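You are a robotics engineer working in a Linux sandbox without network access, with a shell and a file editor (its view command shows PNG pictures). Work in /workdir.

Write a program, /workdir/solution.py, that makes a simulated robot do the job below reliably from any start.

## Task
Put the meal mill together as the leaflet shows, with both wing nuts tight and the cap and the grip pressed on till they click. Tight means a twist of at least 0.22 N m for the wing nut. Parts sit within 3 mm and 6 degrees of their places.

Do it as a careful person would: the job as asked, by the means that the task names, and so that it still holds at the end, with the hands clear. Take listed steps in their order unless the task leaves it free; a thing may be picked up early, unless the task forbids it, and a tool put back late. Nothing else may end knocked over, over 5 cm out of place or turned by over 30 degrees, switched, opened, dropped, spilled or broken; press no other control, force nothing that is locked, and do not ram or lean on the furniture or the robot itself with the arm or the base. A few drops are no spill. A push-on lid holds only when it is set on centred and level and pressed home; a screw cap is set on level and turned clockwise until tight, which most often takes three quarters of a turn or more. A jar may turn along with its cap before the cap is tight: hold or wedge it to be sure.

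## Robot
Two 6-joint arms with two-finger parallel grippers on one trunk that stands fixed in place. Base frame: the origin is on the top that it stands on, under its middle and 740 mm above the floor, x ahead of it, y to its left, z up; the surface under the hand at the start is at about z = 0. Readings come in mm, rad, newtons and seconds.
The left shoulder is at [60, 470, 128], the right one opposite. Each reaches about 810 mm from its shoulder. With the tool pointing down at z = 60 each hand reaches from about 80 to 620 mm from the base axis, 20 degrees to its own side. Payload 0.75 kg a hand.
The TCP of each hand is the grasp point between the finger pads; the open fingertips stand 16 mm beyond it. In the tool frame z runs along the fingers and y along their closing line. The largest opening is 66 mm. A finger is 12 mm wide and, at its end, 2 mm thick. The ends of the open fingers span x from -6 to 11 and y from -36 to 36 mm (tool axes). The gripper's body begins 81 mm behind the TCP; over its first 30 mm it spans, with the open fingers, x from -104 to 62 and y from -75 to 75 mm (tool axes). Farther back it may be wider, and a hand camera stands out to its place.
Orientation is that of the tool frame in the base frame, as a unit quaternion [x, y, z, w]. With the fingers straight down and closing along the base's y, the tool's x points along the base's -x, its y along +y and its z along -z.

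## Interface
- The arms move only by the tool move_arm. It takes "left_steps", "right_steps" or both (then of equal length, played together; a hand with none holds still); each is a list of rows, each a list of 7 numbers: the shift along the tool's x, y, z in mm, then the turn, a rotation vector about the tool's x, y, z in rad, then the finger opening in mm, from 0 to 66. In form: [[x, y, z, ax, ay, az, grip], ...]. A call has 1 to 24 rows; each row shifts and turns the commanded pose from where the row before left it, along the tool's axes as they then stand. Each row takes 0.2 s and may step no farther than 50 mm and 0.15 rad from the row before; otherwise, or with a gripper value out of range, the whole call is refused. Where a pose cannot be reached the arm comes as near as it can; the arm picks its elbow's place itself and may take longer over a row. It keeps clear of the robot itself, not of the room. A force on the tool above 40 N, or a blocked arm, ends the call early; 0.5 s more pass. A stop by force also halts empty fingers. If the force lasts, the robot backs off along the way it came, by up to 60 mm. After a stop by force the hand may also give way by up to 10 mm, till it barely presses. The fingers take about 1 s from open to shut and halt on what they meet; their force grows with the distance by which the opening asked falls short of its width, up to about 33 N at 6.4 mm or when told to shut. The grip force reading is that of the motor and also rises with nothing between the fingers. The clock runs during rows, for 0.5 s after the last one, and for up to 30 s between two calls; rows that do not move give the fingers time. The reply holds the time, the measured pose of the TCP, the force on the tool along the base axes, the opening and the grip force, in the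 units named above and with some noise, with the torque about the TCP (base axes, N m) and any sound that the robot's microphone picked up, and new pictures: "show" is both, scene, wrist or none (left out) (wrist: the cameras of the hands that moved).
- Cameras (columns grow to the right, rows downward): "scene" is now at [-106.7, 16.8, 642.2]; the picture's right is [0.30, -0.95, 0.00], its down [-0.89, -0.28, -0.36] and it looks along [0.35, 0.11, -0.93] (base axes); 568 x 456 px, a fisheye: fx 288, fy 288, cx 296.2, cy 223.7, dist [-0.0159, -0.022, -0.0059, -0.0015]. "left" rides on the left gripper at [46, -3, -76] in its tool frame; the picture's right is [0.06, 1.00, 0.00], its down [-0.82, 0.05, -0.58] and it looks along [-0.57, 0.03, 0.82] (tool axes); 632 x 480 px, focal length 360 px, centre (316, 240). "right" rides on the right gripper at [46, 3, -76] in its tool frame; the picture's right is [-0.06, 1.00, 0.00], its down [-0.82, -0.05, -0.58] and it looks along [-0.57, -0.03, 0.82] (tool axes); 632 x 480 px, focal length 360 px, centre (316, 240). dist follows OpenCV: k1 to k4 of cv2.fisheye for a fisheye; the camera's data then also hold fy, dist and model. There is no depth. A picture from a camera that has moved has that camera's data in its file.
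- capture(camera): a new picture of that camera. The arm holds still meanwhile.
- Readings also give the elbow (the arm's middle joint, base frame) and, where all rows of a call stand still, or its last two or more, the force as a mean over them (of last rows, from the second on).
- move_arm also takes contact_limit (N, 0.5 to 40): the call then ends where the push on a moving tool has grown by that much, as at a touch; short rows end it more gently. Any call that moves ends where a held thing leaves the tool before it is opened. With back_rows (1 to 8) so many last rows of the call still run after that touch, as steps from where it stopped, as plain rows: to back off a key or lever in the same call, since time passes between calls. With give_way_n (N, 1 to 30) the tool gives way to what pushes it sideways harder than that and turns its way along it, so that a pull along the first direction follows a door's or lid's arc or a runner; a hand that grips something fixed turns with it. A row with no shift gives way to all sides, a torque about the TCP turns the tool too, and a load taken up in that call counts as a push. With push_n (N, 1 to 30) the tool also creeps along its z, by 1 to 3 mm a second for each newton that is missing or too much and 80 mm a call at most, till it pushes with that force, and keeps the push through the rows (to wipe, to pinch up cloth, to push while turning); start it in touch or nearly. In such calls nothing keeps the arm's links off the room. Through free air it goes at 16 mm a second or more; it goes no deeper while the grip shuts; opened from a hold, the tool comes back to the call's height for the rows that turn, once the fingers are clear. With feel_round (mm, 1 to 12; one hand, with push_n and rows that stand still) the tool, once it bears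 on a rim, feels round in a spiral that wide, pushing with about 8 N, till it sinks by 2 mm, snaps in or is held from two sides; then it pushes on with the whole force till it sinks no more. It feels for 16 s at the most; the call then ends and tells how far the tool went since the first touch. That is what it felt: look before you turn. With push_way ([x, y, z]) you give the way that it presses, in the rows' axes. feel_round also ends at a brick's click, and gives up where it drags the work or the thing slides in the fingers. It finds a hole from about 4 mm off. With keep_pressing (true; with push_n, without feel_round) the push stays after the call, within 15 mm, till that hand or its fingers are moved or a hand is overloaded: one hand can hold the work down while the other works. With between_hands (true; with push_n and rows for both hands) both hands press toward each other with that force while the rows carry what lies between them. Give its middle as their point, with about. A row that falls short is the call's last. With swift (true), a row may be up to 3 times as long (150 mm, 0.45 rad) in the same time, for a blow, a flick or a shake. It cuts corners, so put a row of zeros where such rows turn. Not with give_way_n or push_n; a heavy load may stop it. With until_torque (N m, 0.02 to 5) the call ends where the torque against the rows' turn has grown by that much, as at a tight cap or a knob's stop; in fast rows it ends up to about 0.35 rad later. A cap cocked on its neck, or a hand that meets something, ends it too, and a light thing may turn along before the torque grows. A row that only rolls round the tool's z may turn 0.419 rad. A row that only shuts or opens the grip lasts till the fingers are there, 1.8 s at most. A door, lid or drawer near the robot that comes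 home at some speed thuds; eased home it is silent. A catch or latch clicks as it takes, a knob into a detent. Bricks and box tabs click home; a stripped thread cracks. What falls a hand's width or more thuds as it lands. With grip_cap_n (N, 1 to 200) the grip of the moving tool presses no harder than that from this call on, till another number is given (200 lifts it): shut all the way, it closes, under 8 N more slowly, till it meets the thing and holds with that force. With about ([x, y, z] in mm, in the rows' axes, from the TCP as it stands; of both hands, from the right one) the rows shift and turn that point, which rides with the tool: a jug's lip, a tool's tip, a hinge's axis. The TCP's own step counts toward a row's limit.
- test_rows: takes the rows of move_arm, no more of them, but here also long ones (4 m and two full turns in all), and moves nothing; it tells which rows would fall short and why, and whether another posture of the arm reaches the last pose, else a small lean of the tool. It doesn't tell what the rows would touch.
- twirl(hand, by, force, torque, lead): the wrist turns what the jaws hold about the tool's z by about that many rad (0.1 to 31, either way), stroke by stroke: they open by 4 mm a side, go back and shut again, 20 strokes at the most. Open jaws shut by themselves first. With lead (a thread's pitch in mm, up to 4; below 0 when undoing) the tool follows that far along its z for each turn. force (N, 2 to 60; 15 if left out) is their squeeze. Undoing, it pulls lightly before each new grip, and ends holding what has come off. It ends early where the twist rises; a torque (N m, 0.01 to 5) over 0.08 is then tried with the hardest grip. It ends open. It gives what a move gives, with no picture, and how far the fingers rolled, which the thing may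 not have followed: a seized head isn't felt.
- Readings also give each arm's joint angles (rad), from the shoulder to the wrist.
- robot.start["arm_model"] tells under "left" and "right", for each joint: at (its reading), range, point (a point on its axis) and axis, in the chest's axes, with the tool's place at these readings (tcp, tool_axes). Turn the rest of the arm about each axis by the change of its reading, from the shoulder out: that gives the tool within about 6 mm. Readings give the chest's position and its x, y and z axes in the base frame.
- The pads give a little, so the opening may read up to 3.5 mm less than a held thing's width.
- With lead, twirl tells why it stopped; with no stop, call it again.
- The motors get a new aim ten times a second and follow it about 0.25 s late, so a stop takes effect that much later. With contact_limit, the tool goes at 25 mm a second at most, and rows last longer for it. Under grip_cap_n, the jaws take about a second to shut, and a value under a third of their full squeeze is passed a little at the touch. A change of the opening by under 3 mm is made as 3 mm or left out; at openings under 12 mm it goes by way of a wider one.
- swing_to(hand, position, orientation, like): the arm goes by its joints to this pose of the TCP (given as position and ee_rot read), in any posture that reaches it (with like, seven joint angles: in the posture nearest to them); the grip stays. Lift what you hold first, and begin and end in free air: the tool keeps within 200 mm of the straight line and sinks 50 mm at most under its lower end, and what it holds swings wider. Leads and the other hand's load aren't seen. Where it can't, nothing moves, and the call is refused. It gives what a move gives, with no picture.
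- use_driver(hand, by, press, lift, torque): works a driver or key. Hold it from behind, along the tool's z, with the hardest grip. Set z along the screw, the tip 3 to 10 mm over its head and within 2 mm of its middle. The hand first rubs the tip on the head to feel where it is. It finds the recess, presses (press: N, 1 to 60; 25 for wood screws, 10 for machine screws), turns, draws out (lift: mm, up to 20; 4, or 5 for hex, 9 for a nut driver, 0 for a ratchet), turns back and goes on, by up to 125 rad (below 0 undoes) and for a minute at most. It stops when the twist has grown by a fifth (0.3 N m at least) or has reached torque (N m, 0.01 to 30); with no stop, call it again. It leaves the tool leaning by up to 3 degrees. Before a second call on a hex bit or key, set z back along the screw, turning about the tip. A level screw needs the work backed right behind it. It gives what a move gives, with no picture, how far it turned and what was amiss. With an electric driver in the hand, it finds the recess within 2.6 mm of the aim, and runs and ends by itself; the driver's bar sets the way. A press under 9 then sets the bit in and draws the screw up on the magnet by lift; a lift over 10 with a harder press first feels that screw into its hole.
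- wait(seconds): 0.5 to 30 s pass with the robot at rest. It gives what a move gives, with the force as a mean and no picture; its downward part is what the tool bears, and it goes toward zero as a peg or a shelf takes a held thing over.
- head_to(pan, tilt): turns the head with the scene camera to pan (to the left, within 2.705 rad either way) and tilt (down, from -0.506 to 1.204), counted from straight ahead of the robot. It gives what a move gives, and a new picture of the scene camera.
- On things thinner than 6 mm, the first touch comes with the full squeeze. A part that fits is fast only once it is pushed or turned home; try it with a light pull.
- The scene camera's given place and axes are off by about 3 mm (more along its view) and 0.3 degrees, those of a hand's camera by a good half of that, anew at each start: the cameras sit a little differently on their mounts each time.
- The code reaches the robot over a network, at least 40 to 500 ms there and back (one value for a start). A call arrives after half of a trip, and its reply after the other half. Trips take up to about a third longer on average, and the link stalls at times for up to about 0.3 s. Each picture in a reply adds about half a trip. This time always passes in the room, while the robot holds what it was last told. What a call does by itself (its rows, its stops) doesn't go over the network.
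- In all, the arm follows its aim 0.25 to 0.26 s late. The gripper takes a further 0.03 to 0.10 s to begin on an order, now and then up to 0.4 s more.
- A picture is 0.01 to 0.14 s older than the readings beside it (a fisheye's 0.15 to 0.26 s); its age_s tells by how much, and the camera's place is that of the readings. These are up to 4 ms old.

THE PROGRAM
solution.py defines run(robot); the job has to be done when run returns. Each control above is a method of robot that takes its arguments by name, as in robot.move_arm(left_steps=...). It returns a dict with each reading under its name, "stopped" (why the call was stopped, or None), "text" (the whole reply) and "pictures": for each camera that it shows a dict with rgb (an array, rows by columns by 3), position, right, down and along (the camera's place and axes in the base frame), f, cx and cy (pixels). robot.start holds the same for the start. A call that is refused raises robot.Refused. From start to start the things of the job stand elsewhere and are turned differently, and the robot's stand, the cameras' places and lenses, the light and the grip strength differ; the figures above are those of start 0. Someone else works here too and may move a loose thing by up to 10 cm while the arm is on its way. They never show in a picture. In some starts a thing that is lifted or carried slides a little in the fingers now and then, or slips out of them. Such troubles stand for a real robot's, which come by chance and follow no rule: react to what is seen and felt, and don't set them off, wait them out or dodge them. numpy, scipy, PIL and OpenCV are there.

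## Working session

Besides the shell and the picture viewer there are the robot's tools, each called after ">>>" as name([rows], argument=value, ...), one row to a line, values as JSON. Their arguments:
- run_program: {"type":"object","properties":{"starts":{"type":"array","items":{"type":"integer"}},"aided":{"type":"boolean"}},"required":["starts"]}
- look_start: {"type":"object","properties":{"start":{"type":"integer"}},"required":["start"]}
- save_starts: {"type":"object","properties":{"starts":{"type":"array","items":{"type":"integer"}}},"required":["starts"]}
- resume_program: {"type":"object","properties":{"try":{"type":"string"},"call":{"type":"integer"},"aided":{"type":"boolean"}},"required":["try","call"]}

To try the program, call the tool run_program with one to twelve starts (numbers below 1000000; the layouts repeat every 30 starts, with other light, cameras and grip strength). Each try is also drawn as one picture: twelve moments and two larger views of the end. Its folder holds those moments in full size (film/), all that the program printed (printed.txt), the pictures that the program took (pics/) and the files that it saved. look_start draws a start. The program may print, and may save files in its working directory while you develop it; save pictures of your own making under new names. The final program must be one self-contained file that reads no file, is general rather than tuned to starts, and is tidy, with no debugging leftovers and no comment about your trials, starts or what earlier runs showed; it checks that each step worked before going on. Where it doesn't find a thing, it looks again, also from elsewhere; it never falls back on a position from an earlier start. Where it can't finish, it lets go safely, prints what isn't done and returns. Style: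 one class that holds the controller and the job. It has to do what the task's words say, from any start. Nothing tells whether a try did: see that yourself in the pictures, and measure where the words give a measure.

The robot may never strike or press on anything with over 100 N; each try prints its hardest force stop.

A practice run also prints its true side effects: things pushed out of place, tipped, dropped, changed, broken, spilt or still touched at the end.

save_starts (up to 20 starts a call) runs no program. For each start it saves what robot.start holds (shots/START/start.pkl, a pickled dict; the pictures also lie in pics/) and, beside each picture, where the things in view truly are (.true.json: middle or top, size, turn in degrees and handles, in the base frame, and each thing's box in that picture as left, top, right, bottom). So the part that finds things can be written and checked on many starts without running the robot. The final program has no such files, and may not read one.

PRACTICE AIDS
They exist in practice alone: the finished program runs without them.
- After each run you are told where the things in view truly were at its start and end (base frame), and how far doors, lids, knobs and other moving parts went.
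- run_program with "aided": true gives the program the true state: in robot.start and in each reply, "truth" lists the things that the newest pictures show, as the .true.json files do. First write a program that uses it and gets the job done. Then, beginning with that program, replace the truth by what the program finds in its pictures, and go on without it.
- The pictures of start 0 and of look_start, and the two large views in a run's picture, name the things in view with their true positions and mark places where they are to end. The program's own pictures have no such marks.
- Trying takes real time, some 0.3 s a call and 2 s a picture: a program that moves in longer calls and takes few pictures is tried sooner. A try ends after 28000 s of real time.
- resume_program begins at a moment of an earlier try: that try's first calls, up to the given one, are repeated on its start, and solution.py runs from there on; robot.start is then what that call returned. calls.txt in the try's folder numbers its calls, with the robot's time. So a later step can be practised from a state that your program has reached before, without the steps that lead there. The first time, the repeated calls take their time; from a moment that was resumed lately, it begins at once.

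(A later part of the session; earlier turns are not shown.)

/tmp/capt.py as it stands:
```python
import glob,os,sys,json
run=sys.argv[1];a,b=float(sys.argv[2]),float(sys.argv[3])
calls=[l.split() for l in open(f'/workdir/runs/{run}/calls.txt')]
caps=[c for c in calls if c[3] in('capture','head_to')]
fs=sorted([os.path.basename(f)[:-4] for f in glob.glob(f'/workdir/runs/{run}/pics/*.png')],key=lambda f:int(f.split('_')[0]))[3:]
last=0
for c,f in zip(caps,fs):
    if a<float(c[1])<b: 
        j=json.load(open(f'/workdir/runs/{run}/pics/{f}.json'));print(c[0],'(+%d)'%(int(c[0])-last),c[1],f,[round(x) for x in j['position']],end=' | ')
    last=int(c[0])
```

```bash
cd /workdir; ls runs/055_start225/film runs/055_start231/film runs/055_start232/film | tr '\n' ' '; echo; python /tmp/capt.py 055_start225 2480 2720; echo; tail -22 runs/055_start225/calls.txt | tr '\n' ';'
```

```text
runs/055_start225/film: 00_0s.png 01_40s.png 02_90s.png 03_254s.png 04_406s.png 05_626s.png 06_867s.png 07_1068s.png 08_1320s.png 09_1806s.png 10_2229s.png 11_2709s.png  runs/055_start231/film: 00_0s.png 01_65s.png 02_140s.png 03_346s.png 04_676s.png 05_940s.png 06_1291s.png 07_1589s.png 08_2175s.png 09_2978s.png 10_3307s.png 11_3778s.png  runs/055_start232/film: 00_0s.png 01_41s.png 02_144s.png 03_258s.png 04_400s.png 05_617s.png 06_952s.png 07_1174s.png 08_1452s.png 09_1791s.png 10_2445s.png 11_2736s.png 
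1082 (+2) 2480.4 1149_right [256, -437, 172] | 1086 (+4) 2489.0 1153_right [422, -428, 136] | 1093 (+7) 2500.2 1160_right [428, -406, 141] | 1098 (+5) 2511.5 1165_right [340, 53, 359] | 1100 (+2) 2516.6 1167_left [340, 246, 262] | 1102 (+2) 2521.7 1169_left [463, 184, 262] | 1105 (+3) 2532.0 1172_right [343, 56, 365] | 1107 (+2) 2533.9 1174_left [463, 187, 261] | 1110 (+3) 2542.4 1177_left [213, 187, 279] | 1119 (+9) 2562.3 1186_right [344, 54, 350] | 1126 (+7) 2569.9 1193_right [344, 55, 318] | 1129 (+3) 2573.2 1196_right [338, 30, 351] | 1131 (+2) 2575.2 1198_left [218, 183, 268] | 1135 (+4) 2590.8 1202_right [109, -305, 246] | 1137 (+2) 2595.4 1204_right [170, -162, 170] | 1141 (+4) 2605.9 1209_right [144, -329, 129] | 1146 (+5) 2612.4 1214_right [142, -331, 132] | 1148 (+2) 2617.7 1216_right [262, -212, 134] | 1154 (+6) 2626.2 1222_right [256, -248, 235] | 1156 (+2) 2631.3 1224_right [426, -196, 173] | 1163 (+7) 2660.9 1231_left [243, -144, 122] | 1168 (+5) 2667.2 1236_left [242, -167, 119] | 
1154 2626.2 s capture;1155 2631.1 s move_arm;1156 2631.3 s capture;1157 2639.3 s move_arm;1158 2641.4 s move_arm;1159 2642.9 s move_arm;1160 2654.9 s move_arm;1161 2659.7 s move_arm;1162 2660.8 s move_arm;1163 2660.9 s capture;1164 2662.3 s move_arm;1165 2663.6 s move_arm;1166 2665.2 s move_arm;1167 2667.1 s move_arm;1168 2667.2 s capture;1169 2673.5 s move_arm;1170 2675.5 s move_arm;1171 2676.9 s swing_to;1172 2689.1 s move_arm;1173 2693.2 s move_arm;1174 2707.8 s move_arm;1175 2709.1 s move_arm;
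```

View /workdir/runs/055_start225/film.png

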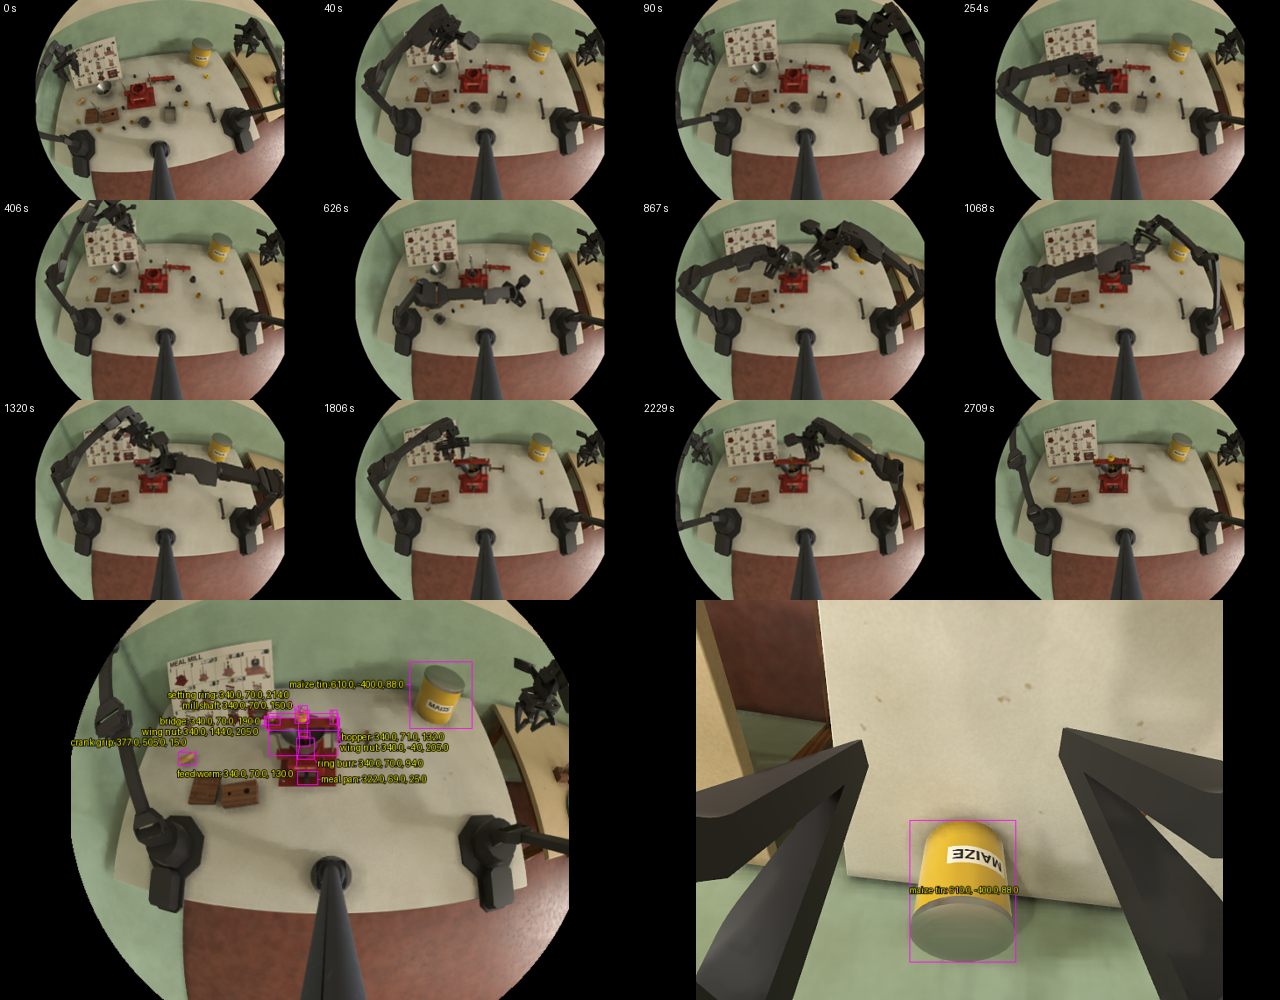

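```bash
cd /workdir; python /tmp/capt.py 055_start231 1100 2000; echo; echo; python /tmp/capt.py 055_start232 2380 2740; echo;  tail -100 runs/055_start232/calls.txt | grep -v move_arm | tr '\n' ';'
```

```text
495 (+2) 1101.2 545_left [381, 70, 293] | 500 (+5) 1112.7 550_right [280, -193, 277] | 508 (+8) 1123.0 558_right [281, -193, 236] | 511 (+3) 1128.8 561_right [259, -198, 274] | 513 (+2) 1131.4 563_left [264, 99, 354] | 517 (+4) 1145.5 567_left [359, 306, 191] | 519 (+2) 1150.3 569_left [479, 443, 168] | 524 (+5) 1159.5 575_left [382, 251, 122] | 529 (+5) 1165.3 580_left [389, 269, 132] | 534 (+5) 1174.1 585_left [324, -28, 331] | 537 (+3) 1180.6 588_right [460, -183, 223] | 540 (+3) 1188.9 591_right [255, -313, 243] | 543 (+3) 1197.3 594_left [322, -27, 325] | 546 (+3) 1205.0 597_right [460, -183, 227] | 550 (+4) 1213.2 601_right [256, -312, 243] | 562 (+12) 1233.9 614_left [321, -28, 277] | 565 (+3) 1237.2 617_left [302, -8, 301] | 567 (+2) 1242.5 619_right [436, -241, 241] | 571 (+4) 1257.9 623_left [179, 334, 188] | 574 (+3) 1264.6 626_left [0, 236, 176] | 578 (+4) 1275.6 630_right [190, -505, 192] | 581 (+3) 1282.2 633_right [359, -643, 174] | 586 (+5) 1293.5 639_right [234, -502, 137] | 591 (+5) 1299.3 644_right [224, -494, 141] | 597 (+6) 1308.5 650_right [192, -505, 193] | 600 (+3) 1315.0 653_right [360, -640, 171] | 605 (+5) 1326.3 658_right [230, -467, 128] | 610 (+5) 1331.9 663_right [230, -467, 131] | 615 (+5) 1343.3 668_right [335, -230, 320] | 617 (+2) 1348.9 670_left [264, 45, 250] | 619 (+2) 1352.1 672_left [411, 110, 262] | 628 (+9) 1369.5 682_right [333, -235, 310] | 632 (+4) 1377.2 686_right [333, -235, 309] | 634 (+2) 1379.1 688_right [332, -236, 317] | 636 (+2) 1383.4 690_left [261, 46, 259] | 638 (+2) 1387.2 692_left [410, 109, 264] | 641 (+3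) 1395.8 695_right [335, -231, 321] | 643 (+2) 1400.1 697_left [261, 47, 256] | 645 (+2) 1403.9 699_left [410, 110, 264] | 651 (+6) 1415.3 705_right [335, -233, 311] | 655 (+4) 1423.0 709_right [334, -233, 310] | 657 (+2) 1425.0 711_right [334, -234, 318] | 659 (+2) 1429.2 713_left [261, 46, 258] | 661 (+2) 1433.0 716_left [411, 111, 264] | 663 (+2) 1439.5 718_right [336, -231, 320] | 665 (+2) 1443.8 720_left [260, 46, 258] | 667 (+2) 1447.6 722_left [409, 110, 264] | 673 (+6) 1458.4 728_right [335, -232, 311] | 677 (+4) 1466.1 732_right [335, -233, 310] | 679 (+2) 1468.1 734_right [335, -233, 319] | 681 (+2) 1472.4 736_left [263, 46, 257] | 683 (+2) 1476.2 738_left [409, 110, 265] | 686 (+3) 1484.2 741_right [336, -230, 321] | 688 (+2) 1488.5 743_left [262, 46, 258] | 690 (+2) 1492.4 745_left [410, 109, 265] | 695 (+5) 1501.5 750_right [334, -233, 311] | 699 (+4) 1509.2 755_right [335, -233, 310] | 706 (+7) 1520.5 762_right [371, -313, 140] | 713 (+7) 1532.7 769_right [373, -325, 194] | 715 (+2) 1537.5 771_right [537, -435, 174] | 719 (+4) 1543.5 775_right [491, -406, 54] | 722 (+3) 1550.3 778_right [372, -309, 188] | 724 (+2) 1555.1 780_right [502, -460, 175] | 729 (+5) 1565.4 785_right [412, -287, 135] | 734 (+5) 1571.2 790_right [406, -281, 135] | 738 (+4) 1579.2 794_right [317, -192, 314] | 741 (+3) 1587.6 797_left [209, -90, 238] | 743 (+2) 1588.9 800_left [211, -87, 237] | 750 (+7) 1603.1 807_right [315, -194, 309] | 754 (+4) 1610.8 811_right [315, -195, 309] | 756 (+2) 1612.7 813_right [314, -195, 315] | 758 (+2) 1614.5 815_left [213, -87, 242] | 760 (+2) 1615.8 817_left [212, -86, 242] | 765 (+5) 1630.0 822_right [316, -195, 317] | 767 (+2) 1631.8 824_left [210, -86, 246] | 769 (+2) 1633.1 826_left [211, -87, 247] | 771 (+2) 1640.8 828_right [311, -192, 317] | 773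 (+2) 1642.6 830_left [211, -86, 248] | 776 (+3) 1644.8 833_left [210, -87, 242] | 785 (+9) 1662.7 842_right [309, -195, 309] | 789 (+4) 1670.5 846_right [311, -195, 309] | 791 (+2) 1672.2 848_right [310, -196, 318] | 793 (+2) 1674.0 851_left [212, -88, 245] | 795 (+2) 1675.3 853_left [212, -87, 241] | 798 (+3) 1684.8 856_right [315, -195, 317] | 800 (+2) 1686.6 858_left [212, -87, 246] | 802 (+2) 1688.0 860_left [211, -86, 245] | 807 (+5) 1698.7 865_right [315, -199, 309] | 811 (+4) 1706.4 869_right [315, -200, 309] | 813 (+2) 1708.1 871_right [315, -199, 316] | 815 (+2) 1709.9 873_left [210, -86, 248] | 817 (+2) 1711.3 875_left [210, -87, 248] | 821 (+4) 1722.6 879_right [315, -195, 316] | 823 (+2) 1724.4 881_left [212, -88, 246] | 825 (+2) 1725.7 883_left [212, -89, 246] | 830 (+5) 1736.1 888_right [314, -199, 309] | 834 (+4) 1743.8 892_right [314, -199, 309] | 840 (+6) 1754.6 898_right [418, -330, 156] | 849 (+9) 1772.4 908_right [372, -321, 191] | 851 (+2) 1776.8 910_right [453, -479, 175] | 855 (+4) 1783.0 914_right [420, -329, 135] | 860 (+5) 1788.8 919_right [418, -332, 137] | 866 (+6) 1796.9 925_right [399, -345, 197] | 868 (+2) 1801.3 927_right [566, -396, 172] | 873 (+5) 1814.9 932_right [453, -248, 123] | 879 (+6) 1822.9 938_right [449, -253, 118] | 885 (+6) 1832.2 944_right [408, -254, 186] | 887 (+2) 1837.8 946_right [242, -345, 170] | 891 (+4) 1846.5 950_right [438, -339, 124] | 896 (+5) 1852.3 955_right [426, -322, 132] | 900 (+4) 1859.4 960_right [337, -218, 315] | 903 (+3) 1867.8 963_left [210, -90, 237] | 906 (+3) 1874.4 966_left [409, 110, 264] | 909 (+3) 1883.8 969_right [337, -207, 321] | 912 (+3) 1891.1 972_left [212, -86, 242] | 915 (+3) 1897.7 975_left [411, 108, 262] | 922 (+7) 1910.8 982_right [338, -207, 309] | 926 (+4) 1918.7 986_right [338,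 -206, 309] | 928 (+2) 1920.4 988_right [337, -206, 318] | 931 (+3) 1927.6 991_left [208, -86, 250] | 934 (+3) 1934.1 994_left [413, 111, 262] | 940 (+6) 1945.7 1000_right [338, -208, 309] | 944 (+4) 1953.3 1004_right [337, -208, 309] | 946 (+2) 1955.1 1006_right [337, -208, 317] | 949 (+3) 1962.3 1010_left [212, -87, 247] | 952 (+3) 1969.1 1013_left [410, 110, 264] | 955 (+3) 1978.1 1016_right [339, -208, 319] | 958 (+3) 1985.4 1019_left [212, -85, 246] | 961 (+3) 1992.0 1022_left [411, 108, 266] | 

1037 (+4) 2388.5 1103_left [365, 318, 240] | 1039 (+2) 2392.8 1105_left [287, 464, 177] | 1043 (+4) 2402.2 1109_left [362, 304, 131] | 1048 (+5) 2409.0 1114_left [361, 304, 128] | 1053 (+5) 2421.3 1119_left [341, 185, 354] | 1055 (+2) 2427.3 1121_right [201, -60, 285] | 1057 (+2) 2430.8 1123_right [264, -89, 286] | 1066 (+9) 2450.6 1133_left [343, 187, 335] | 1072 (+6) 2456.9 1139_left [343, 187, 318] | 1075 (+3) 2461.5 1142_left [341, 192, 358] | 1077 (+2) 2463.4 1144_right [278, -98, 269] | 1081 (+4) 2482.2 1148_left [88, 551, 231] | 1084 (+3) 2489.9 1151_left [244, 687, 158] | 1089 (+5) 2501.6 1156_left [168, 622, 136] | 1094 (+5) 2508.2 1161_left [146, 615, 148] | 1099 (+5) 2518.8 1166_left [341, 133, 348] | 1101 (+2) 2524.1 1168_right [246, -98, 275] | 1103 (+2) 2529.0 1170_right [422, -105, 278] | 1111 (+8) 2565.1 1178_left [341, 138, 313] | 1118 (+7) 2572.4 1185_left [341, 162, 334] | 1121 (+3) 2575.0 1189_right [425, -104, 273] | 1125 (+4) 2597.8 1193_left [300, 106, 392] | 1135 (+10) 2619.8 1203_left [309, 106, 372] | 1137 (+2) 2625.7 1205_right [434, -105, 273] | 1140 (+3) 2644.2 1208_left [290, 106, 396] | 1151 (+11) 2666.2 1219_left [321, 106, 373] | 1153 (+2) 2670.8 1221_right [350, -162, 282] | 1156 (+3) 2687.0 1224_left [290, 105, 394] | 1168 (+12) 2710.9 1237_left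 [320, 106, 366] | 1170 (+2) 2715.4 1239_right [350, -163, 281] | 
1075 2461.5 s capture;1077 2463.4 s capture;1081 2482.2 s capture;1084 2489.9 s capture;1089 2501.6 s capture;1094 2508.2 s capture;1099 2518.8 s capture;1101 2524.1 s capture;1103 2529.0 s capture;1111 2565.1 s capture;1118 2572.4 s capture;1119 2573.5 s swing_to;1121 2575.0 s capture;1123 2594.3 s swing_to;1125 2597.8 s capture;1135 2619.8 s capture;1137 2625.7 s capture;1140 2644.2 s capture;1151 2666.2 s capture;1153 2670.8 s capture;1156 2687.0 s capture;1168 2710.9 s capture;1170 2715.4 s capture;
```

View /workdir/runs/055_start231/film.png

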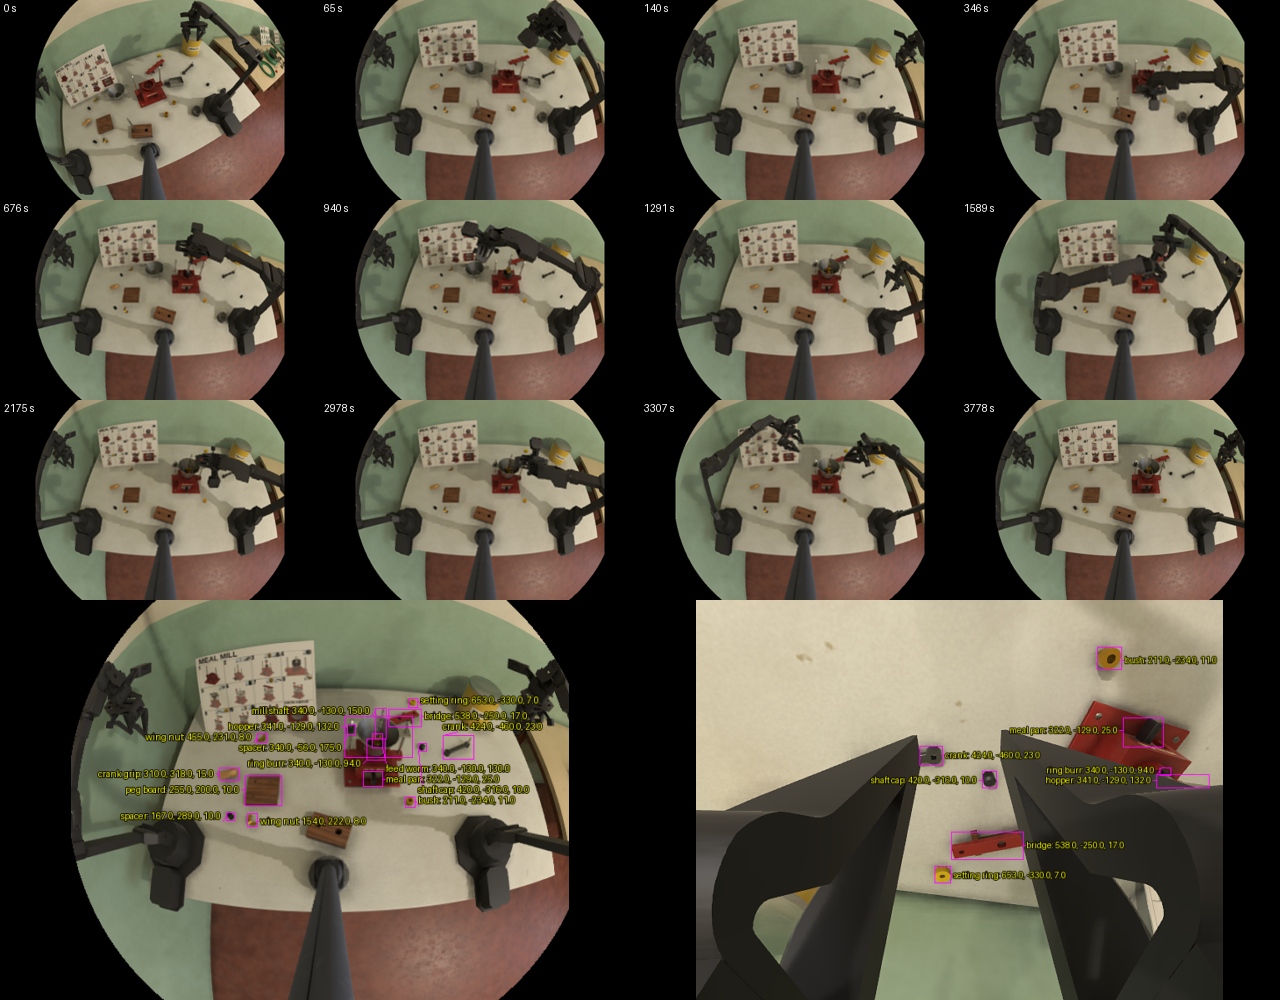

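```bash
cd /workdir; ls; wc -l src/*; ls runs 2>/dev/null | tail -3; ls -d */ | head -30
```

```text
__pycache__
build
cfg.json
ex
lib0.py
lib1.py
mill_d.pkl
mills.pkl
pics
ramp_out.pkl
runs
shots
solution.py
src
start0
tools
view
vis1.py
   262 src/a_geo.py
    74 src/b_models.py
   151 src/b_parts.py
   442 src/c_see.py
   333 src/d_job.py
   407 src/e_look.py
   194 src/f_plan.py
   797 src/g_work.py
  2660 total
055_start231
055_start232
055_start233
__pycache__/
build/
ex/
pics/
runs/
shots/
src/
start0/
tools/
view/
```

```bash
cd /workdir; cat src/g_work.py
```

```text
    # ---------------------------------------------------------------------- handling

    def track(self, hand):
        """Finds, in a picture by the hand's own camera, how its load lies in the fingers. Returns the view."""
        arm, tool, view = self.arms[hand], self.pose_at(hand), self.look(hand)
        load, sigma, pinch = arm.load, (1.5, 0.5, 1.5, 0.02, 0.06, 0.03), tool @ PINCH
        load.pose = tool @ arm.held
        screens = [joined(self.seated_parts())]
        improve([view], load, sigma, pinch, hops_for(load.kind, (0, 2.5), (2, 2.5), (4, 0.1)), screens)
        if load.fit < 0.6:
            find_slid([view], load, pinch, sigma, screens)
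        arm.held = inv(tool) @ load.pose
        return view

    def check_hold(self, hand):
        """Looks how far the load has shifted in the fingers and, if that is much, notes its new place."""
        arm = self.arms[hand]
        held, kind = arm.held, arm.load.kind
        self.track(hand)
        moved = norm(placed(arm.held, kind.cloud) - placed(held, kind.cloud), axis=1).mean()
        self.report('   hold moved %.1f' % moved, arm.load, self.pose_at(hand) @ held)
        if moved < 2 + kind.radius / 50:
            arm.held, arm.load.pose = held, self.pose_at(hand) @ held

    def side_views(self, hand, target, count):
        """Pictures of the work by the other hand, from sides well apart and clear of this hand's later poses."""
        arm, views = self.arms[hand], []
        own = unit(target - (self.pose_at(hand) @ arm.lens)[:3, 3])
        keep_off = [self.arm_cloud(hand, q) for q in self.joints_for(hand, np.array(arm.later)) if joint_room(q) > -0.5]

        def cost_of(rays):
            alike = sum((unit(rays[:, :2]) @ unit(view.pose[:2, 2])) ** 2 for view in views)
            return (4 * alike + (unit(rays) @ own) ** 2 + norm(rays, axis=1) / 150 + abs(unit(rays)[:, 2])
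                    + self.random.uniform(0, 0.15, len(rays)))

        for _ in range(count):
            if self.face(OTHER[hand], target, 22, (180, 220, 270, 330), (8, 18, 30, 42), cost_of, keep_off, 90):
                views.append(self.look(OTHER[hand]))
                views[-1].other_tool = self.pose_at(hand)
        return views

    def seated_parts(self, *without):
        return [thing for thing in self.things if thing.seated and not any(thing is other for other in without)]

    def turning_parts(self):
        """What can turn and lean on the mill: the shaft, or later the crank, and then what rides on it."""
        names = ('crank', 'grip') if self.is_seated('crank') else ('shaft', 'cone burr', 'worm', 'setting ring')
        return [thing for name in names for thing in self.all_named(name) if thing.seated]

    def move_turning(self, pose):
        """Notes a new pose of the first turning part, for those on it too."""
        parts = self.turning_parts()
        change = pose @ inv(parts[0].pose)
        for part in parts:
            part.pose = change @ part.pose

    def right_turning(self):
        """Takes the shaft to stand in the middle of its bearing and of the bridge, and the crank to hang on it."""
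        for first in self.turning_parts()[:1]:
            foot = self.mill.pose @ STAGES[1].seat
            x, y, z = placed(inv(foot), self.named('bridge').pose[:3, 3]) if self.is_seated('bridge') else (0, 0, 1)
            pose = foot @ nudge([0, 0, 0, -y / z, x / z, 0]) @ rz(heading_of(inv(foot) @ first.pose))
            self.move_turning(pose @ CRANK_STAGE.seat @ DROOP if first.name == 'crank' else pose)

    def fit_turning(self, views, group, screens):
        """Fits the turning parts, joined as a group, to the views. Returns the freedom that they have."""
        if self.is_seated('crank'):
            pivot, sigma, kind = group.pose, (0.5, 0.5, 0.7, 0.03, 0.03, 0.1), KINDS['crank']
            hub = shift(*pivot[:3, 3])
            group.pose = max(hub @ rz(np.arange(-0.9, 0.91, 0.03)) @ inv(hub) @ pivot,
                             key=lambda pose: match(views, kind, pose, 5))
            pivot, hops = group.pose, hops_for(kind, (3, 0.04), (4, 0.03), (5, 0.025))
        else:
            lean = 0.004 if self.is_seated('bush') else 0.03
            headings = [np.arctan2(*view.pose[1::-1, 2]) for view in views[1:] or views]
            leans = (lean, lean if abs(np.sin(headings[0] - headings[-1])) > 0.4 else 0.0007)
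            pivot, sigma = shift(*placed(group.pose, (0, 0, 15))) @ rz(headings[0]), (0.1, 0.1, 0.5, *leans, 0.1)
            hops = hops_for(KINDS['shaft'], *((3 + i, size * leans[i]) for size in (1.5, 0.7) for i in (0, 1)))
        freedom = loose(group, sigma, pivot)
        improve(views, group, sigma, pivot, hops, screens)
        return freedom

    def register(self, views, focus, thing):
        """Fits the cameras and the turning parts to pictures of the mill near a point.

        Returns the seated parts other than thing, joined in groups.
        """
        self.right_turning()
        turning = self.turning_parts()
        screens = [thing] * all(thing is not part for part in turning)
        groups = [joined(self.seated_parts(thing, *turning))]
        groups += [joined([part for part in turning if part is not thing])] if turning else []
        freedoms = [loose(view, (1, 1, 1, 0.004, 0.004, 0.004), shift(*focus)) for view in views]
        refine(views, groups[:1], freedoms, (6, 4, 3, 2), [*groups[1:], thing], focus)
        if turning:
            freedoms.append(self.fit_turning(views, groups[1], [groups[0], *screens]))
        freedoms = [loose(free.item, free.sigma, free.pivot, free.pivot @ free.rest) for free in freedoms]
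        refine(views, groups, freedoms, (9, 6, 4, 3, 2), screens, focus)
        if turning:
            self.move_turning(groups[1].pose)
            turning[0].fit = groups[1].fit
        return groups

    def sight(self, hand, focus, thing=None, sides=2):
        """Finds the true poses of the tool and of a thing, from pictures of the mill near a point.

        The thing is the hand's load, or else a part that is given. Returns the views.
        """
        arm, laden = self.arms[hand], thing is None
        arm.trim = np.eye(4)
        if laden:
            thing, sigma, own = arm.load, (2, 2, 2, 0.03, 0.03, 0.02), self.track(hand)
        else:
            sigma = (3, 3, 0.3, 0.003, 0.003, 0.02) if thing.name == 'pan' else (1, 1, 3, 0.02, 0.02, 0.1)
            own = self.look(hand)
        read, views = self.pose_at(hand), [own, *self.side_views(hand, focus, sides)]
        groups = self.register(views, focus, thing)
        if laden:
            # The hand creeps while the other one moves, so all is taken back to the time of the first picture.
            for view in views[1:]:
                view.pose = read @ inv(view.other_tool) @ view.pose
            thing.pose = own.pose @ inv(arm.lens) @ arm.held
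            offset = best_offset(views[1:], thing, groups)
            thing.pose, own.pose = offset @ thing.pose, offset @ own.pose
        free = loose(thing, sigma, shift(*middle_of(thing)))
        improve(views, thing, sigma, free.pivot, hops_for(thing.kind, (0, 2.5), (1, 2.5), (2, 2.5)), groups)
        tool = own.pose @ inv(arm.lens)
        if laden and thing.fit < 0.5 and find_slid(views[::-1], thing, tool @ PINCH, sigma, groups):
            arm.held, free = inv(tool) @ thing.pose, loose(thing, sigma, shift(*middle_of(thing)))
        freedoms = [loose(own, (1.5, 1.5, 1.5, 0.004, 0.004, 0.004), shift(*focus)),
                    loose(thing, sigma, free.pivot, free.pivot @ free.rest)]
        refine(views, [*groups, thing], freedoms, (9, 6, 4, 3, 2, 2), focus=focus)
        arm.trim = inv(read) @ (thing.pose @ inv(arm.held) if laden else own.pose @ inv(arm.lens))
        if laden:
            thing.pose = self.pose_at(hand) @ arm.held
        return views

    def grasp(self, thing, hand, grip):
        """Closes the hand, which stands before a part, on it. Returns whether it holds it."""
        arm, goal = self.arms[hand], thing.pose @ grip.pose
        self.straight(hand, goal @ shift(z=-12), 7)
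        self.straight(hand, goal, 4)
        if self.error_from(hand, goal, goal[:3, 2]) > 1.5:
            self.settle(hand, goal, goal[:3, 2], tolerance=1.2, tries=2)
        if grip.dip:
            self.open_to(hand, grip.width + 7)
            self.straight(hand, goal @ shift(z=grip.dip), 1.5, touching=True, onward=True)
            self.follow(hand, [arm.joints], touching=True)
        self.report('grasp', Record(pose=self.pose_at(hand)), goal)
        self.open_to(hand, 0)
        if abs(arm.opening + 1.5 - grip.width) > 3 + grip.width / 8:
            self.report('bad width %.1f' % arm.opening, thing, thing.pose)
            self.release(hand, grip)
            return False
        arm.held = inv(self.pose_at(hand)) @ thing.pose
        arm.held[1, 3] = inv(grip.pose)[1, 3]
        arm.load, arm.width = thing, arm.opening
        return True

    def pick(self, thing, move):
        """Takes a part up from where it rests. Returns whether the hand holds it."""
        hand, grip = move.hand, move.grip
        thing.pose = thing.pose @ move.turn
        self.park(OTHER[hand])
        poses = [thing.pose @ grip.pose @ shift(z=-back) for back in (0, 20, 32, grip.run_up)]
        openings = np.minimum(grip.width + np.array([32, 22, 14]), FULL_OPENING)
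        gaps = [min(7, self.least_gap(hand, poses, self.fixtures([thing]), opening)) for opening in openings]
        self.open_to(hand, next(opening for opening, room in zip(openings, gaps) if room > gaps[-1] - 0.3))
        if not self.travel(hand, self.joints_for(hand, poses[-1])):
            return False
        self.straight(hand, poses[2])
        view, before = self.look(hand), thing.pose
        locate([view], thing, [before], 4, (1.5, 1.5, 0.7, 0.004, 0.004, 0.03), level=False)
        self.report('pre-grasp', thing, before)
        if thing.score < 0.25:
            thing.pose = before
            self.straight(hand, poses[-1])
            return False
        move.origin = thing.pose
        if not self.grasp(thing, hand, grip):
            return False
        # The shaft stands deep in its block, and has to come clear of it even if it slides in the fingers.
        self.straight(hand, shift(z=85 if thing.name == 'shaft' else 35) @ self.pose_at(hand), 6)
        before = thing.pose
        self.track(hand)
        self.report('in hand', thing, before)
        slid = norm(middle_of(thing) - placed(before, thing.kind.middle))
        if thing.name != 'shaft' and thing.fit < 0.48 + 0.12 * (slid > 7) - 0.07 * self.doubts[thing.name]:
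            self.doubts[thing.name] += 1
            self.lower(move, move.origin)
            return False
        return True

    def release(self, hand, grip):
        """Lets go and backs away."""
        self.arms[hand].load = None
        self.open_to(hand, grip.width + 9)
        self.straight(hand, self.pose_at(hand) @ shift(z=15 - grip.run_up))

    def lower(self, move, place):
        """Lowers the load, which is over a resting pose, till it touches down, and lets go of it."""
        hand, arm = move.hand, self.arms[move.hand]
        thing, goal, usual = arm.load, place @ inv(arm.held), place @ move.grip.pose
        if thing.fit < 0.5 or not self.least_gap(hand, [shift(z=2) @ goal], self.fixtures([thing]), arm.width):
            lowest = [placed(pose, thing.kind.mesh.corners)[:, 2].min() for pose in (place, usual @ arm.held)]
            goal = shift(z=np.clip(lowest[0] - lowest[1], 0, 15)) @ usual
        self.straight(hand, shift(z=10) @ goal, 7)
        self.straight(hand, shift(z=-0.5) @ goal, 3, touching=True)
        self.report('set down', thing, place)
        self.release(hand, move.grip)
        thing.pose = place

    def set_down(self, move, place):
        """Carries the load to a resting pose and leaves it there. Returns whether it got there."""
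        if not self.travel(move.hand, self.joints_for(move.hand, shift(z=40) @ place @ move.grip.pose)):
            return False
        self.track(move.hand)
        self.lower(move, place)
        return True

    def put_away(self, move):
        """Sets the load down at a free spot, or else where it came from."""
        hand, thing, grip = move.hand, self.arms[move.hand].load, move.grip
        turns, points = rz(np.arange(thing.kind.order) * 2 * pi / thing.kind.order), self.fixtures([thing])
        places = np.concatenate([[move.origin], *(place @ turns for place in self.free_places(thing))])
        costs = self.first_costs(hand, (places @ grip.pose)[None], [grip], (0, 0, 40))[0] + (places[:, 2, 2] < 0.9)
        chosen = (places[i] for i in np.argsort(costs)[:200] if i and costs[i] < np.inf
                  and self.table_cost(hand, thing.kind, places[i], grip, points) < 1)
        if not any(self.set_down(move, place) for place in (*islice(chosen, 3), move.origin)):
            raise RuntimeError(f'there is no way to put the {thing.name} down')

    def shove(self, thing):
        """Pushes a small part that no grip can take a little way over the table, to where there is more room."""
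        points, own = self.fixtures([thing]), placed(thing.pose, thing.kind.cloud).astype(np.float32)
        middle, level = middle_of(thing), own[:, 2].min()
        near = cKDTree(points[abs(points[:, 2] - level - 44) < 40, :2])
        ways = sorted(circle(1, 0, 36), key=lambda way: -sum(near.query((own + far * way)[:, :2])[0].min()
                                                             for far in (15, 40)))
        stances = [*product([0], (0, -16, 16, -32, 32), (0, -45, 45, 90)), *product(range(-90, 91, 15), (32, 46), [0])]
        for way, hand, (turn, lean, roll) in product(ways, SIDE, stances):
            x, y, _ = middle - (((middle - own) @ way).max() + 12) * way
            spots = np.array([-60 * DOWN, 0 * way, 50 * way]) + (x, y, level + 6.5)
            headings = np.arctan2(*(spots - SHOULDER[hand]).T[1::-1]) + radians(turn)
            poses = shift(*spots.T) @ pointing(headings, radians(lean)) @ rz(radians(roll)) @ shift(-3, 0, -16)
            if self.least_gap(hand, poses[:2], np.r_[points, own], 8) and self.least_gap(hand, poses[2:], points, 8):
                self.park(OTHER[hand])
                self.open_to(hand, 8)
                if self.travel(hand, self.joints_for(hand, poses[0])):
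                    self.straight(hand, poses[1], 6)
                    self.straight(hand, poses[2], 2, touching=True)
                    self.straight(hand, shift(*(-6 * way - 50 * DOWN)) @ self.pose_at(hand), 6)
                    thing.pose = shift(*(40 * way)) @ thing.pose
                return

    # ----------------------------------------------------------------------- fitting

    def before_seat(self, step, move, distance):
        """The pose of a part on its way, so far before its seat."""
        pose = self.seat_of(step) @ shift(*(-distance * step.seat[:3, :3].T @ step.way)) @ move.goal
        if step.name == 'bridge' and distance > 40:
< truncated lines 262-491 >
...urn self.send(hand, forward(hand, path), **options)

    def twist(self, hand):
        """The torque with which the work resists a clockwise turn."""
        return -np.dot(self.reply[hand + '_moment'], forward(hand, self.arms[hand].joints)[:3, 2])

    def find_wings(self, hand, nut):
        """Finds how a nut under the hand is turned: it may have stayed behind the fingers, but can't be far ahead.

        Returns the roll at which the fingers fit between its wings.
        """
        seen = Record(**vars(nut))
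        locate([self.look(hand)], seen, nut.pose @ rz(np.arange(0, pi, 0.15)), 3, (1, 1, 1.5, 0.01, 0.01, 0.1),
               level=False)
        self.report('wings', seen, nut.pose)
        if seen.fit > 0.35:
            self.note_turn(nut, 0.35 - (heading_of(inv(nut.pose) @ seen.pose) + 0.35) % pi)
        x, y = (inv(self.pose_at(hand)) @ nut.pose)[:2, 1]
        return (self.rolled(hand) + np.arctan2(y, x) + ROLL_RANGE) % pi - ROLL_RANGE

    def note_turn(self, nut, turn):
        """Notes that a nut has gone on down its thread by this angle."""
        nut.pose, nut.turned = nut.pose @ rz(-turn), nut.turned + turn
        nut.pose[2, 3] = max(BRIDGE_TOP, nut.pose[2, 3] - THREAD_PITCH * turn / (2 * pi))

    def stroke(self, hand, last):
        """Rolls the hand on to an angle, in small steps where the twist rises. Returns the twists felt in those."""
        twists = []
        for _ in range(3):
            if self.roll(hand, last, 0.07, until_torque=0.16):
                break
            for angle in np.arange(self.rolled(hand), last + 0.1, 0.025)[:24]:
                self.roll(hand, angle)
                twists.append(self.twist(hand))
                if is_tight(twists):
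                    return twists
        return twists

    def screw(self, nut, most):
        """Runs a wing nut down its post, with the fingers as a fork between its wings.

        Returns whether it is tight, or has been turned by the angle most. It leaves off where the
        hand has been pushed off the nut.
        """
        side = np.sign(placed(inv(self.mill.pose), nut.pose[:3, 3])[1])
        hand = self.stand_over(nut, self.mill, (0, side * POST, BRIDGE_TOP + 6.5), 50)
        if not hand:
            return False
        arm, twists = self.arms[hand], []
        arm.stance = arm.goal
        for _ in range(20):
            first = self.find_wings(hand, nut)
            if nut.turned > most or norm(placed(inv(self.pose_at(hand)), nut.pose[:3, 3])[:2]) > 11:
                break
            self.roll(hand, first, ease=0.7)
            self.open_to(hand, 22)
            if arm.opening < 25:
                twists += self.stroke(hand, min(ROLL_RANGE - 0.1, first + FORK_PLAY + most - nut.turned + 0.2))
                self.note_turn(nut, max(0.0, self.rolled(hand) - first - FORK_PLAY))
                self.report('stroke %.2f..%.2f twist %.2f %s turns %.2f' % (first, self.rolled(hand), self.twist(hand), np.round(twists, 2), nut.turned / 2 / pi), Record(pose=self.pose_at(hand)), self.pose_at(hand, np.append(arm.stance[:5], arm.joints[5])))
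                self.roll(hand, self.rolled(hand) - 0.3)
            self.open_to(hand, 50)
            self.peek(hand, nut)
            if is_tight(twists):
                break
        self.stand_back(hand)
        views = self.sight(hand, middle_of(nut), nut, 1)
        locate(views, nut, nut.pose @ rz(np.arange(0, pi, 0.15)), 4, (0.5, 0.5, 3, 0.02, 0.02, 0.1), level=False)
        self.report('nut %.1f over its bottom' % (nut.pose[2, 3] - BRIDGE_TOP), nut, nut.pose)
        return (is_tight(twists) or nut.turned > most) and nut.pose[2, 3] < BRIDGE_TOP + 3.5

    def fasten(self, nut):
        """Screws a wing nut on. The first stays a little loose till the second is tight, to keep the bridge level."""
        nut.turned = 0.0
        others = [other for other in self.all_named(nut.name) if other.seated and other is not nut]
        for each in (nut, *others):
            if not any(self.screw(each, np.inf if others else SNUG_TURN) for _ in range(6)) and others:
                raise RuntimeError('a wing nut does not get tight')

    def push_home(self, hand, point, way, travel):
        """Pushes along way with a point of the hand, harder step by step, till there is a click.

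        The joints are aimed off by as much as they give under each force, so that the push is a
        straight one. It ends where the hand has gone farther than travel.
        """
        arm, start = self.arms[hand], self.pose_at(hand)
        force = felt = depth = 0.0
        while not self.clicked and force < 60 and depth < travel:
            force += 3.0 if felt < 35 else 12.0
            joints = self.joints_for(hand, shift(*(depth * way)) @ start)
            give = bending(hand, joints + arm.offsets, point + depth * way, force * way)
            if np.isnan(give).any():
                break
            friction = JOINT_FRICTION * (give / 0.01).clip(-1, 1)
            moved = self.send(hand, [forward(hand, joints + arm.lag + give + friction)])
            felt, depth = -np.dot(self.reply[hand + '_wrist_force'], way), (self.pose_at(hand) - start)[:3, 3] @ way
            self.report('push %.0f %s' % (force, np.round(self.reply[hand + '_wrist_force'])), Record(pose=self.pose_at(hand)), start)
            if not moved or norm(np.cross((self.pose_at(hand) - start)[:3, 3], way)) > 7:
                break
        arm.way = np.zeros(6)
        self.follow(hand, [arm.joints] * 2, touching=True)

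    def press(self, step, thing):
        """Pushes on the top of a part with the closed fingers. Returns whether it has clicked."""
        top = thing.kind.mesh.corners[:, 2].max()
        hand = self.stand_over(thing, thing, (0, 0, top + 3), 0, 7.5)
        if hand:
            way = self.way_of(step)
            self.straight(hand, shift(*(4 * way)) @ self.pose_at(hand), 2, touching=True, onward=True)
            self.push_home(hand, placed(thing.pose, (0, 0, top)), way, step.click + 6)
            self.stand_back(hand)
            self.seat_error(step, Record(hand=hand, goal=np.eye(4)), thing, 1)
            self.peek(hand, thing)
        return self.clicked

    def crank_error(self):
        """The angle by which the crank has to turn to lie along the bridge, as in the leaflet."""
        x, y, _ = placed(inv(self.mill.pose), middle_of(self.named('grip')))
        return np.arctan2(-x, -y)

    def square_crank(self):
        """Turns the crank straight by its grip, each time as far as the arm can follow it."""
        grip, axis = self.named('grip'), self.mill.pose
        for _ in range(6):
            if abs(self.crank_error()) < 0.022:
                break
            hand = self.stand_over(grip, grip, (0, 0, 40), 48, 3.6)
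            if not hand:
                continue
            angle = self.crank_error()
            if abs(angle) > 0.3:
                self.park(OTHER[hand])
            turns = axis @ rz(np.linspace(0, angle, int(55 * abs(angle)) + 2)) @ inv(axis)
            path = self.joints_for(hand, turns @ self.pose_at(hand))
            path = path[np.cumsum(joint_room(path) < -JOINT_SPARE) == 0]
            if len(path) > 1:
                self.open_to(hand, 0)
                self.follow(hand, path, touching=True, onward=True)
                self.open_to(hand, 48)
                self.move_turning(turns[len(path) - 1] @ self.named('crank').pose)
            self.stand_back(hand)
            self.sight(hand, middle_of(grip), grip, 1)
            self.report('squared from %.1f to %.1f' % (np.degrees(angle), np.degrees(self.crank_error())), grip, grip.pose)
        if abs(self.crank_error()) > 0.09:
            raise RuntimeError('the crank does not lie along the bridge')

    def check_pan(self):
        """Looks whether the pan, which lies loose in the mill, is still home, and pushes it back if not."""
        step, pan = STAGES[0], self.named('pan')
        seat, points = self.seat_of(step), self.fixtures([pan])
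        ways = sorted(((self.seat_cost(hand, step, seat, grip, points)[0] + grip.cost, hand, grip) for hand in SIDE
                       for grip in pan.kind.grips if grip.pose[1, 3] < -25), key=lambda way: way[0])
        for _, hand, grip in [way for way in ways if way[0] < np.inf][:3]:
            arm, move = self.arms[hand], Record(hand=hand, grip=grip, goal=np.eye(4))
            arm.order, arm.later = grip.width + 14, [seat @ grip.pose]
            self.park(OTHER[hand])
            if self.travel(hand, self.joints_for(hand, pan.pose @ grip.pose @ shift(z=15 - grip.run_up))):
                pan.seated = False
                error = self.seat_error(step, move, pan, 1)
                pan.seated = True
                if error < 2 or pan.fit < 0.45:
                    break
                if self.grasp(pan, hand, grip):
                    with suppress(InterruptedError):
                        self.advance(step, move, -step.beyond, 5)
                    self.release(hand, grip)
        pan.pose, self.jolted = seat, False

    def is_gone(self, thing):
        """Whether close pictures from several sides all miss a seated part in its place."""
        views, middle, others = [], middle_of(thing), joined(self.seated_parts(thing))
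        for _ in range(3):
            views = self.views_of(middle, 22, 160, 48, earlier=views)
            for view in views[-1:]:
                seen, camera = Record(**vars(thing)), loose(view, (1, 1, 1, 0.004, 0.004, 0.004), shift(*middle))
                refine([view], [others], [camera], (9, 6, 4, 3, 2), [thing], middle)
                refine([view], [seen], [loose(seen, (1, 1, 1, 0.01, 0.01, 0.01))], (6, 4, 3, 2), [others])
                self.report('there? %d' % seen.count, seen, thing.pose)
                if seen.fit > 0.45:
                    return False
        return len(views) > 1

    def check_spacers(self):
        """Returns whether the spacers, which sit loose on the posts, are still there. One that is not is put back."""
        for step in (step for step in STAGES if step.name == 'spacer'):
            spacer = min(self.all_named(step.name), key=lambda thing: norm((thing.pose - self.seat_of(step))[:3, 3]))
            if self.is_gone(spacer):
                print('a spacer has come off its post')
                if not self.recover(spacer):
                    raise RuntimeError('a spacer is lost')
                self.fit_part(step)
                return False
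        return True

    # ----------------------------------------------------------------------- the job

    def fetch(self, step):
        """A loose part for a stage, just seen from near."""
        side, searches = np.sign(step.seat[1, 3]), 0
        for _ in range(12):
            spare = [thing for thing in self.all_named(step.name) if not thing.seated]
            if not spare:
                self.search(step.name, searches % 2 == 1)
                searches += 1
                continue
            thing = max(spare, key=lambda thing: side * thing.pose[1, 3])
            if self.inspect(thing):
                return thing
        raise RuntimeError(f'the {step.name} is not to be found')

    def handle(self, thing, step=None, depth=0):
        """Makes one move with a part, or with one that is in its way.

        Returns whether the part has come to its seat or, without a stage, to a free spot.
        """
        move = self.plan(thing, step)
        if move is None:
            blocker = self.blocker(thing, step) if depth < 2 else None
            if blocker is not None and self.inspect(blocker):
                self.handle(blocker, None, depth + 1)
            elif blocker is None and thing.kind.radius < 45:
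                self.shove(thing)
            return False
        arm = self.arms[move.hand]
        arm.move = move
        try:
            if self.pick(thing, move):
                if self.insert(step, move) if move.final else self.set_down(move, move.goal):
                    return move.final or not step
                if arm.load is not None:
                    self.put_away(move)
        except InterruptedError as slip:
            print(slip)
            self.stand_back(move.hand)
            self.recover(thing)
        self.failures.append((move.hand, id(move.grip)))
        return False

    def make_room(self):
        """Moves the parts that are in the way to free spots."""
        for _ in range(10):
            misplaced = self.misplaced()
            if not misplaced:
                break
            thing = misplaced[self.random.integers(len(misplaced))]
            if self.inspect(thing):
                self.handle(thing)
            elif thing.name in self.missing():
                self.search(thing.name, False)

    def fit_part(self, step):
        """Does one stage of the leaflet, or raises a RuntimeError."""
        self.clicked = False
        for _ in range(16):
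            if self.jolted and self.is_seated('pan'):
                self.check_pan()
            if step.name == 'bridge' and not self.check_spacers():
                continue
            thing = self.fetch(step)
            if self.handle(thing, step):
                break
        else:
            raise RuntimeError(f'the {step.name} does not go into its place')
        if step.name == 'wing nut':
            self.fasten(thing)
        if step.click and not (self.clicked or any(self.press(step, thing) for _ in range(3))):
            raise RuntimeError(f'the {step.name} does not click')

    def prepare(self):
        """Calibrates the arms and finds all things."""
        if not self.find_mill():
            raise RuntimeError('the mill is not in sight')
        for hand in SIDE:
            self.park(hand)
        self.find_clutter()
        self.find(self.survey(self.calibrate()), ['block', 'board', *self.missing()])
        if self.missing():
            self.search(None, True)

    def clear_hands(self):
        """Puts down what a hand still holds, and takes both arms away from the mill."""
        for hand, arm in self.arms.items():
            with suppress(RuntimeError, InterruptedError, self.robot.Refused):
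                if arm.load is not None:
                    self.put_away(arm.move)
                self.park(hand)

    def run(self):
        """Does the job, or as much of it as can be done in order."""
        to_do = list(STAGES)
        try:
            self.prepare()
            self.make_room()
            while to_do:
                self.fit_part(to_do[0])
                del to_do[0]
            self.square_crank()
            print('The meal mill is put together.')
        except Exception as trouble:
            left = ', '.join(step.name for step in to_do) or 'setting the crank straight'
            print(f'Stopped: {trouble}. Not done: {left}.')
        if self.mill:
            self.clear_hands()


def run(robot):
    Assembler(robot).run()
```

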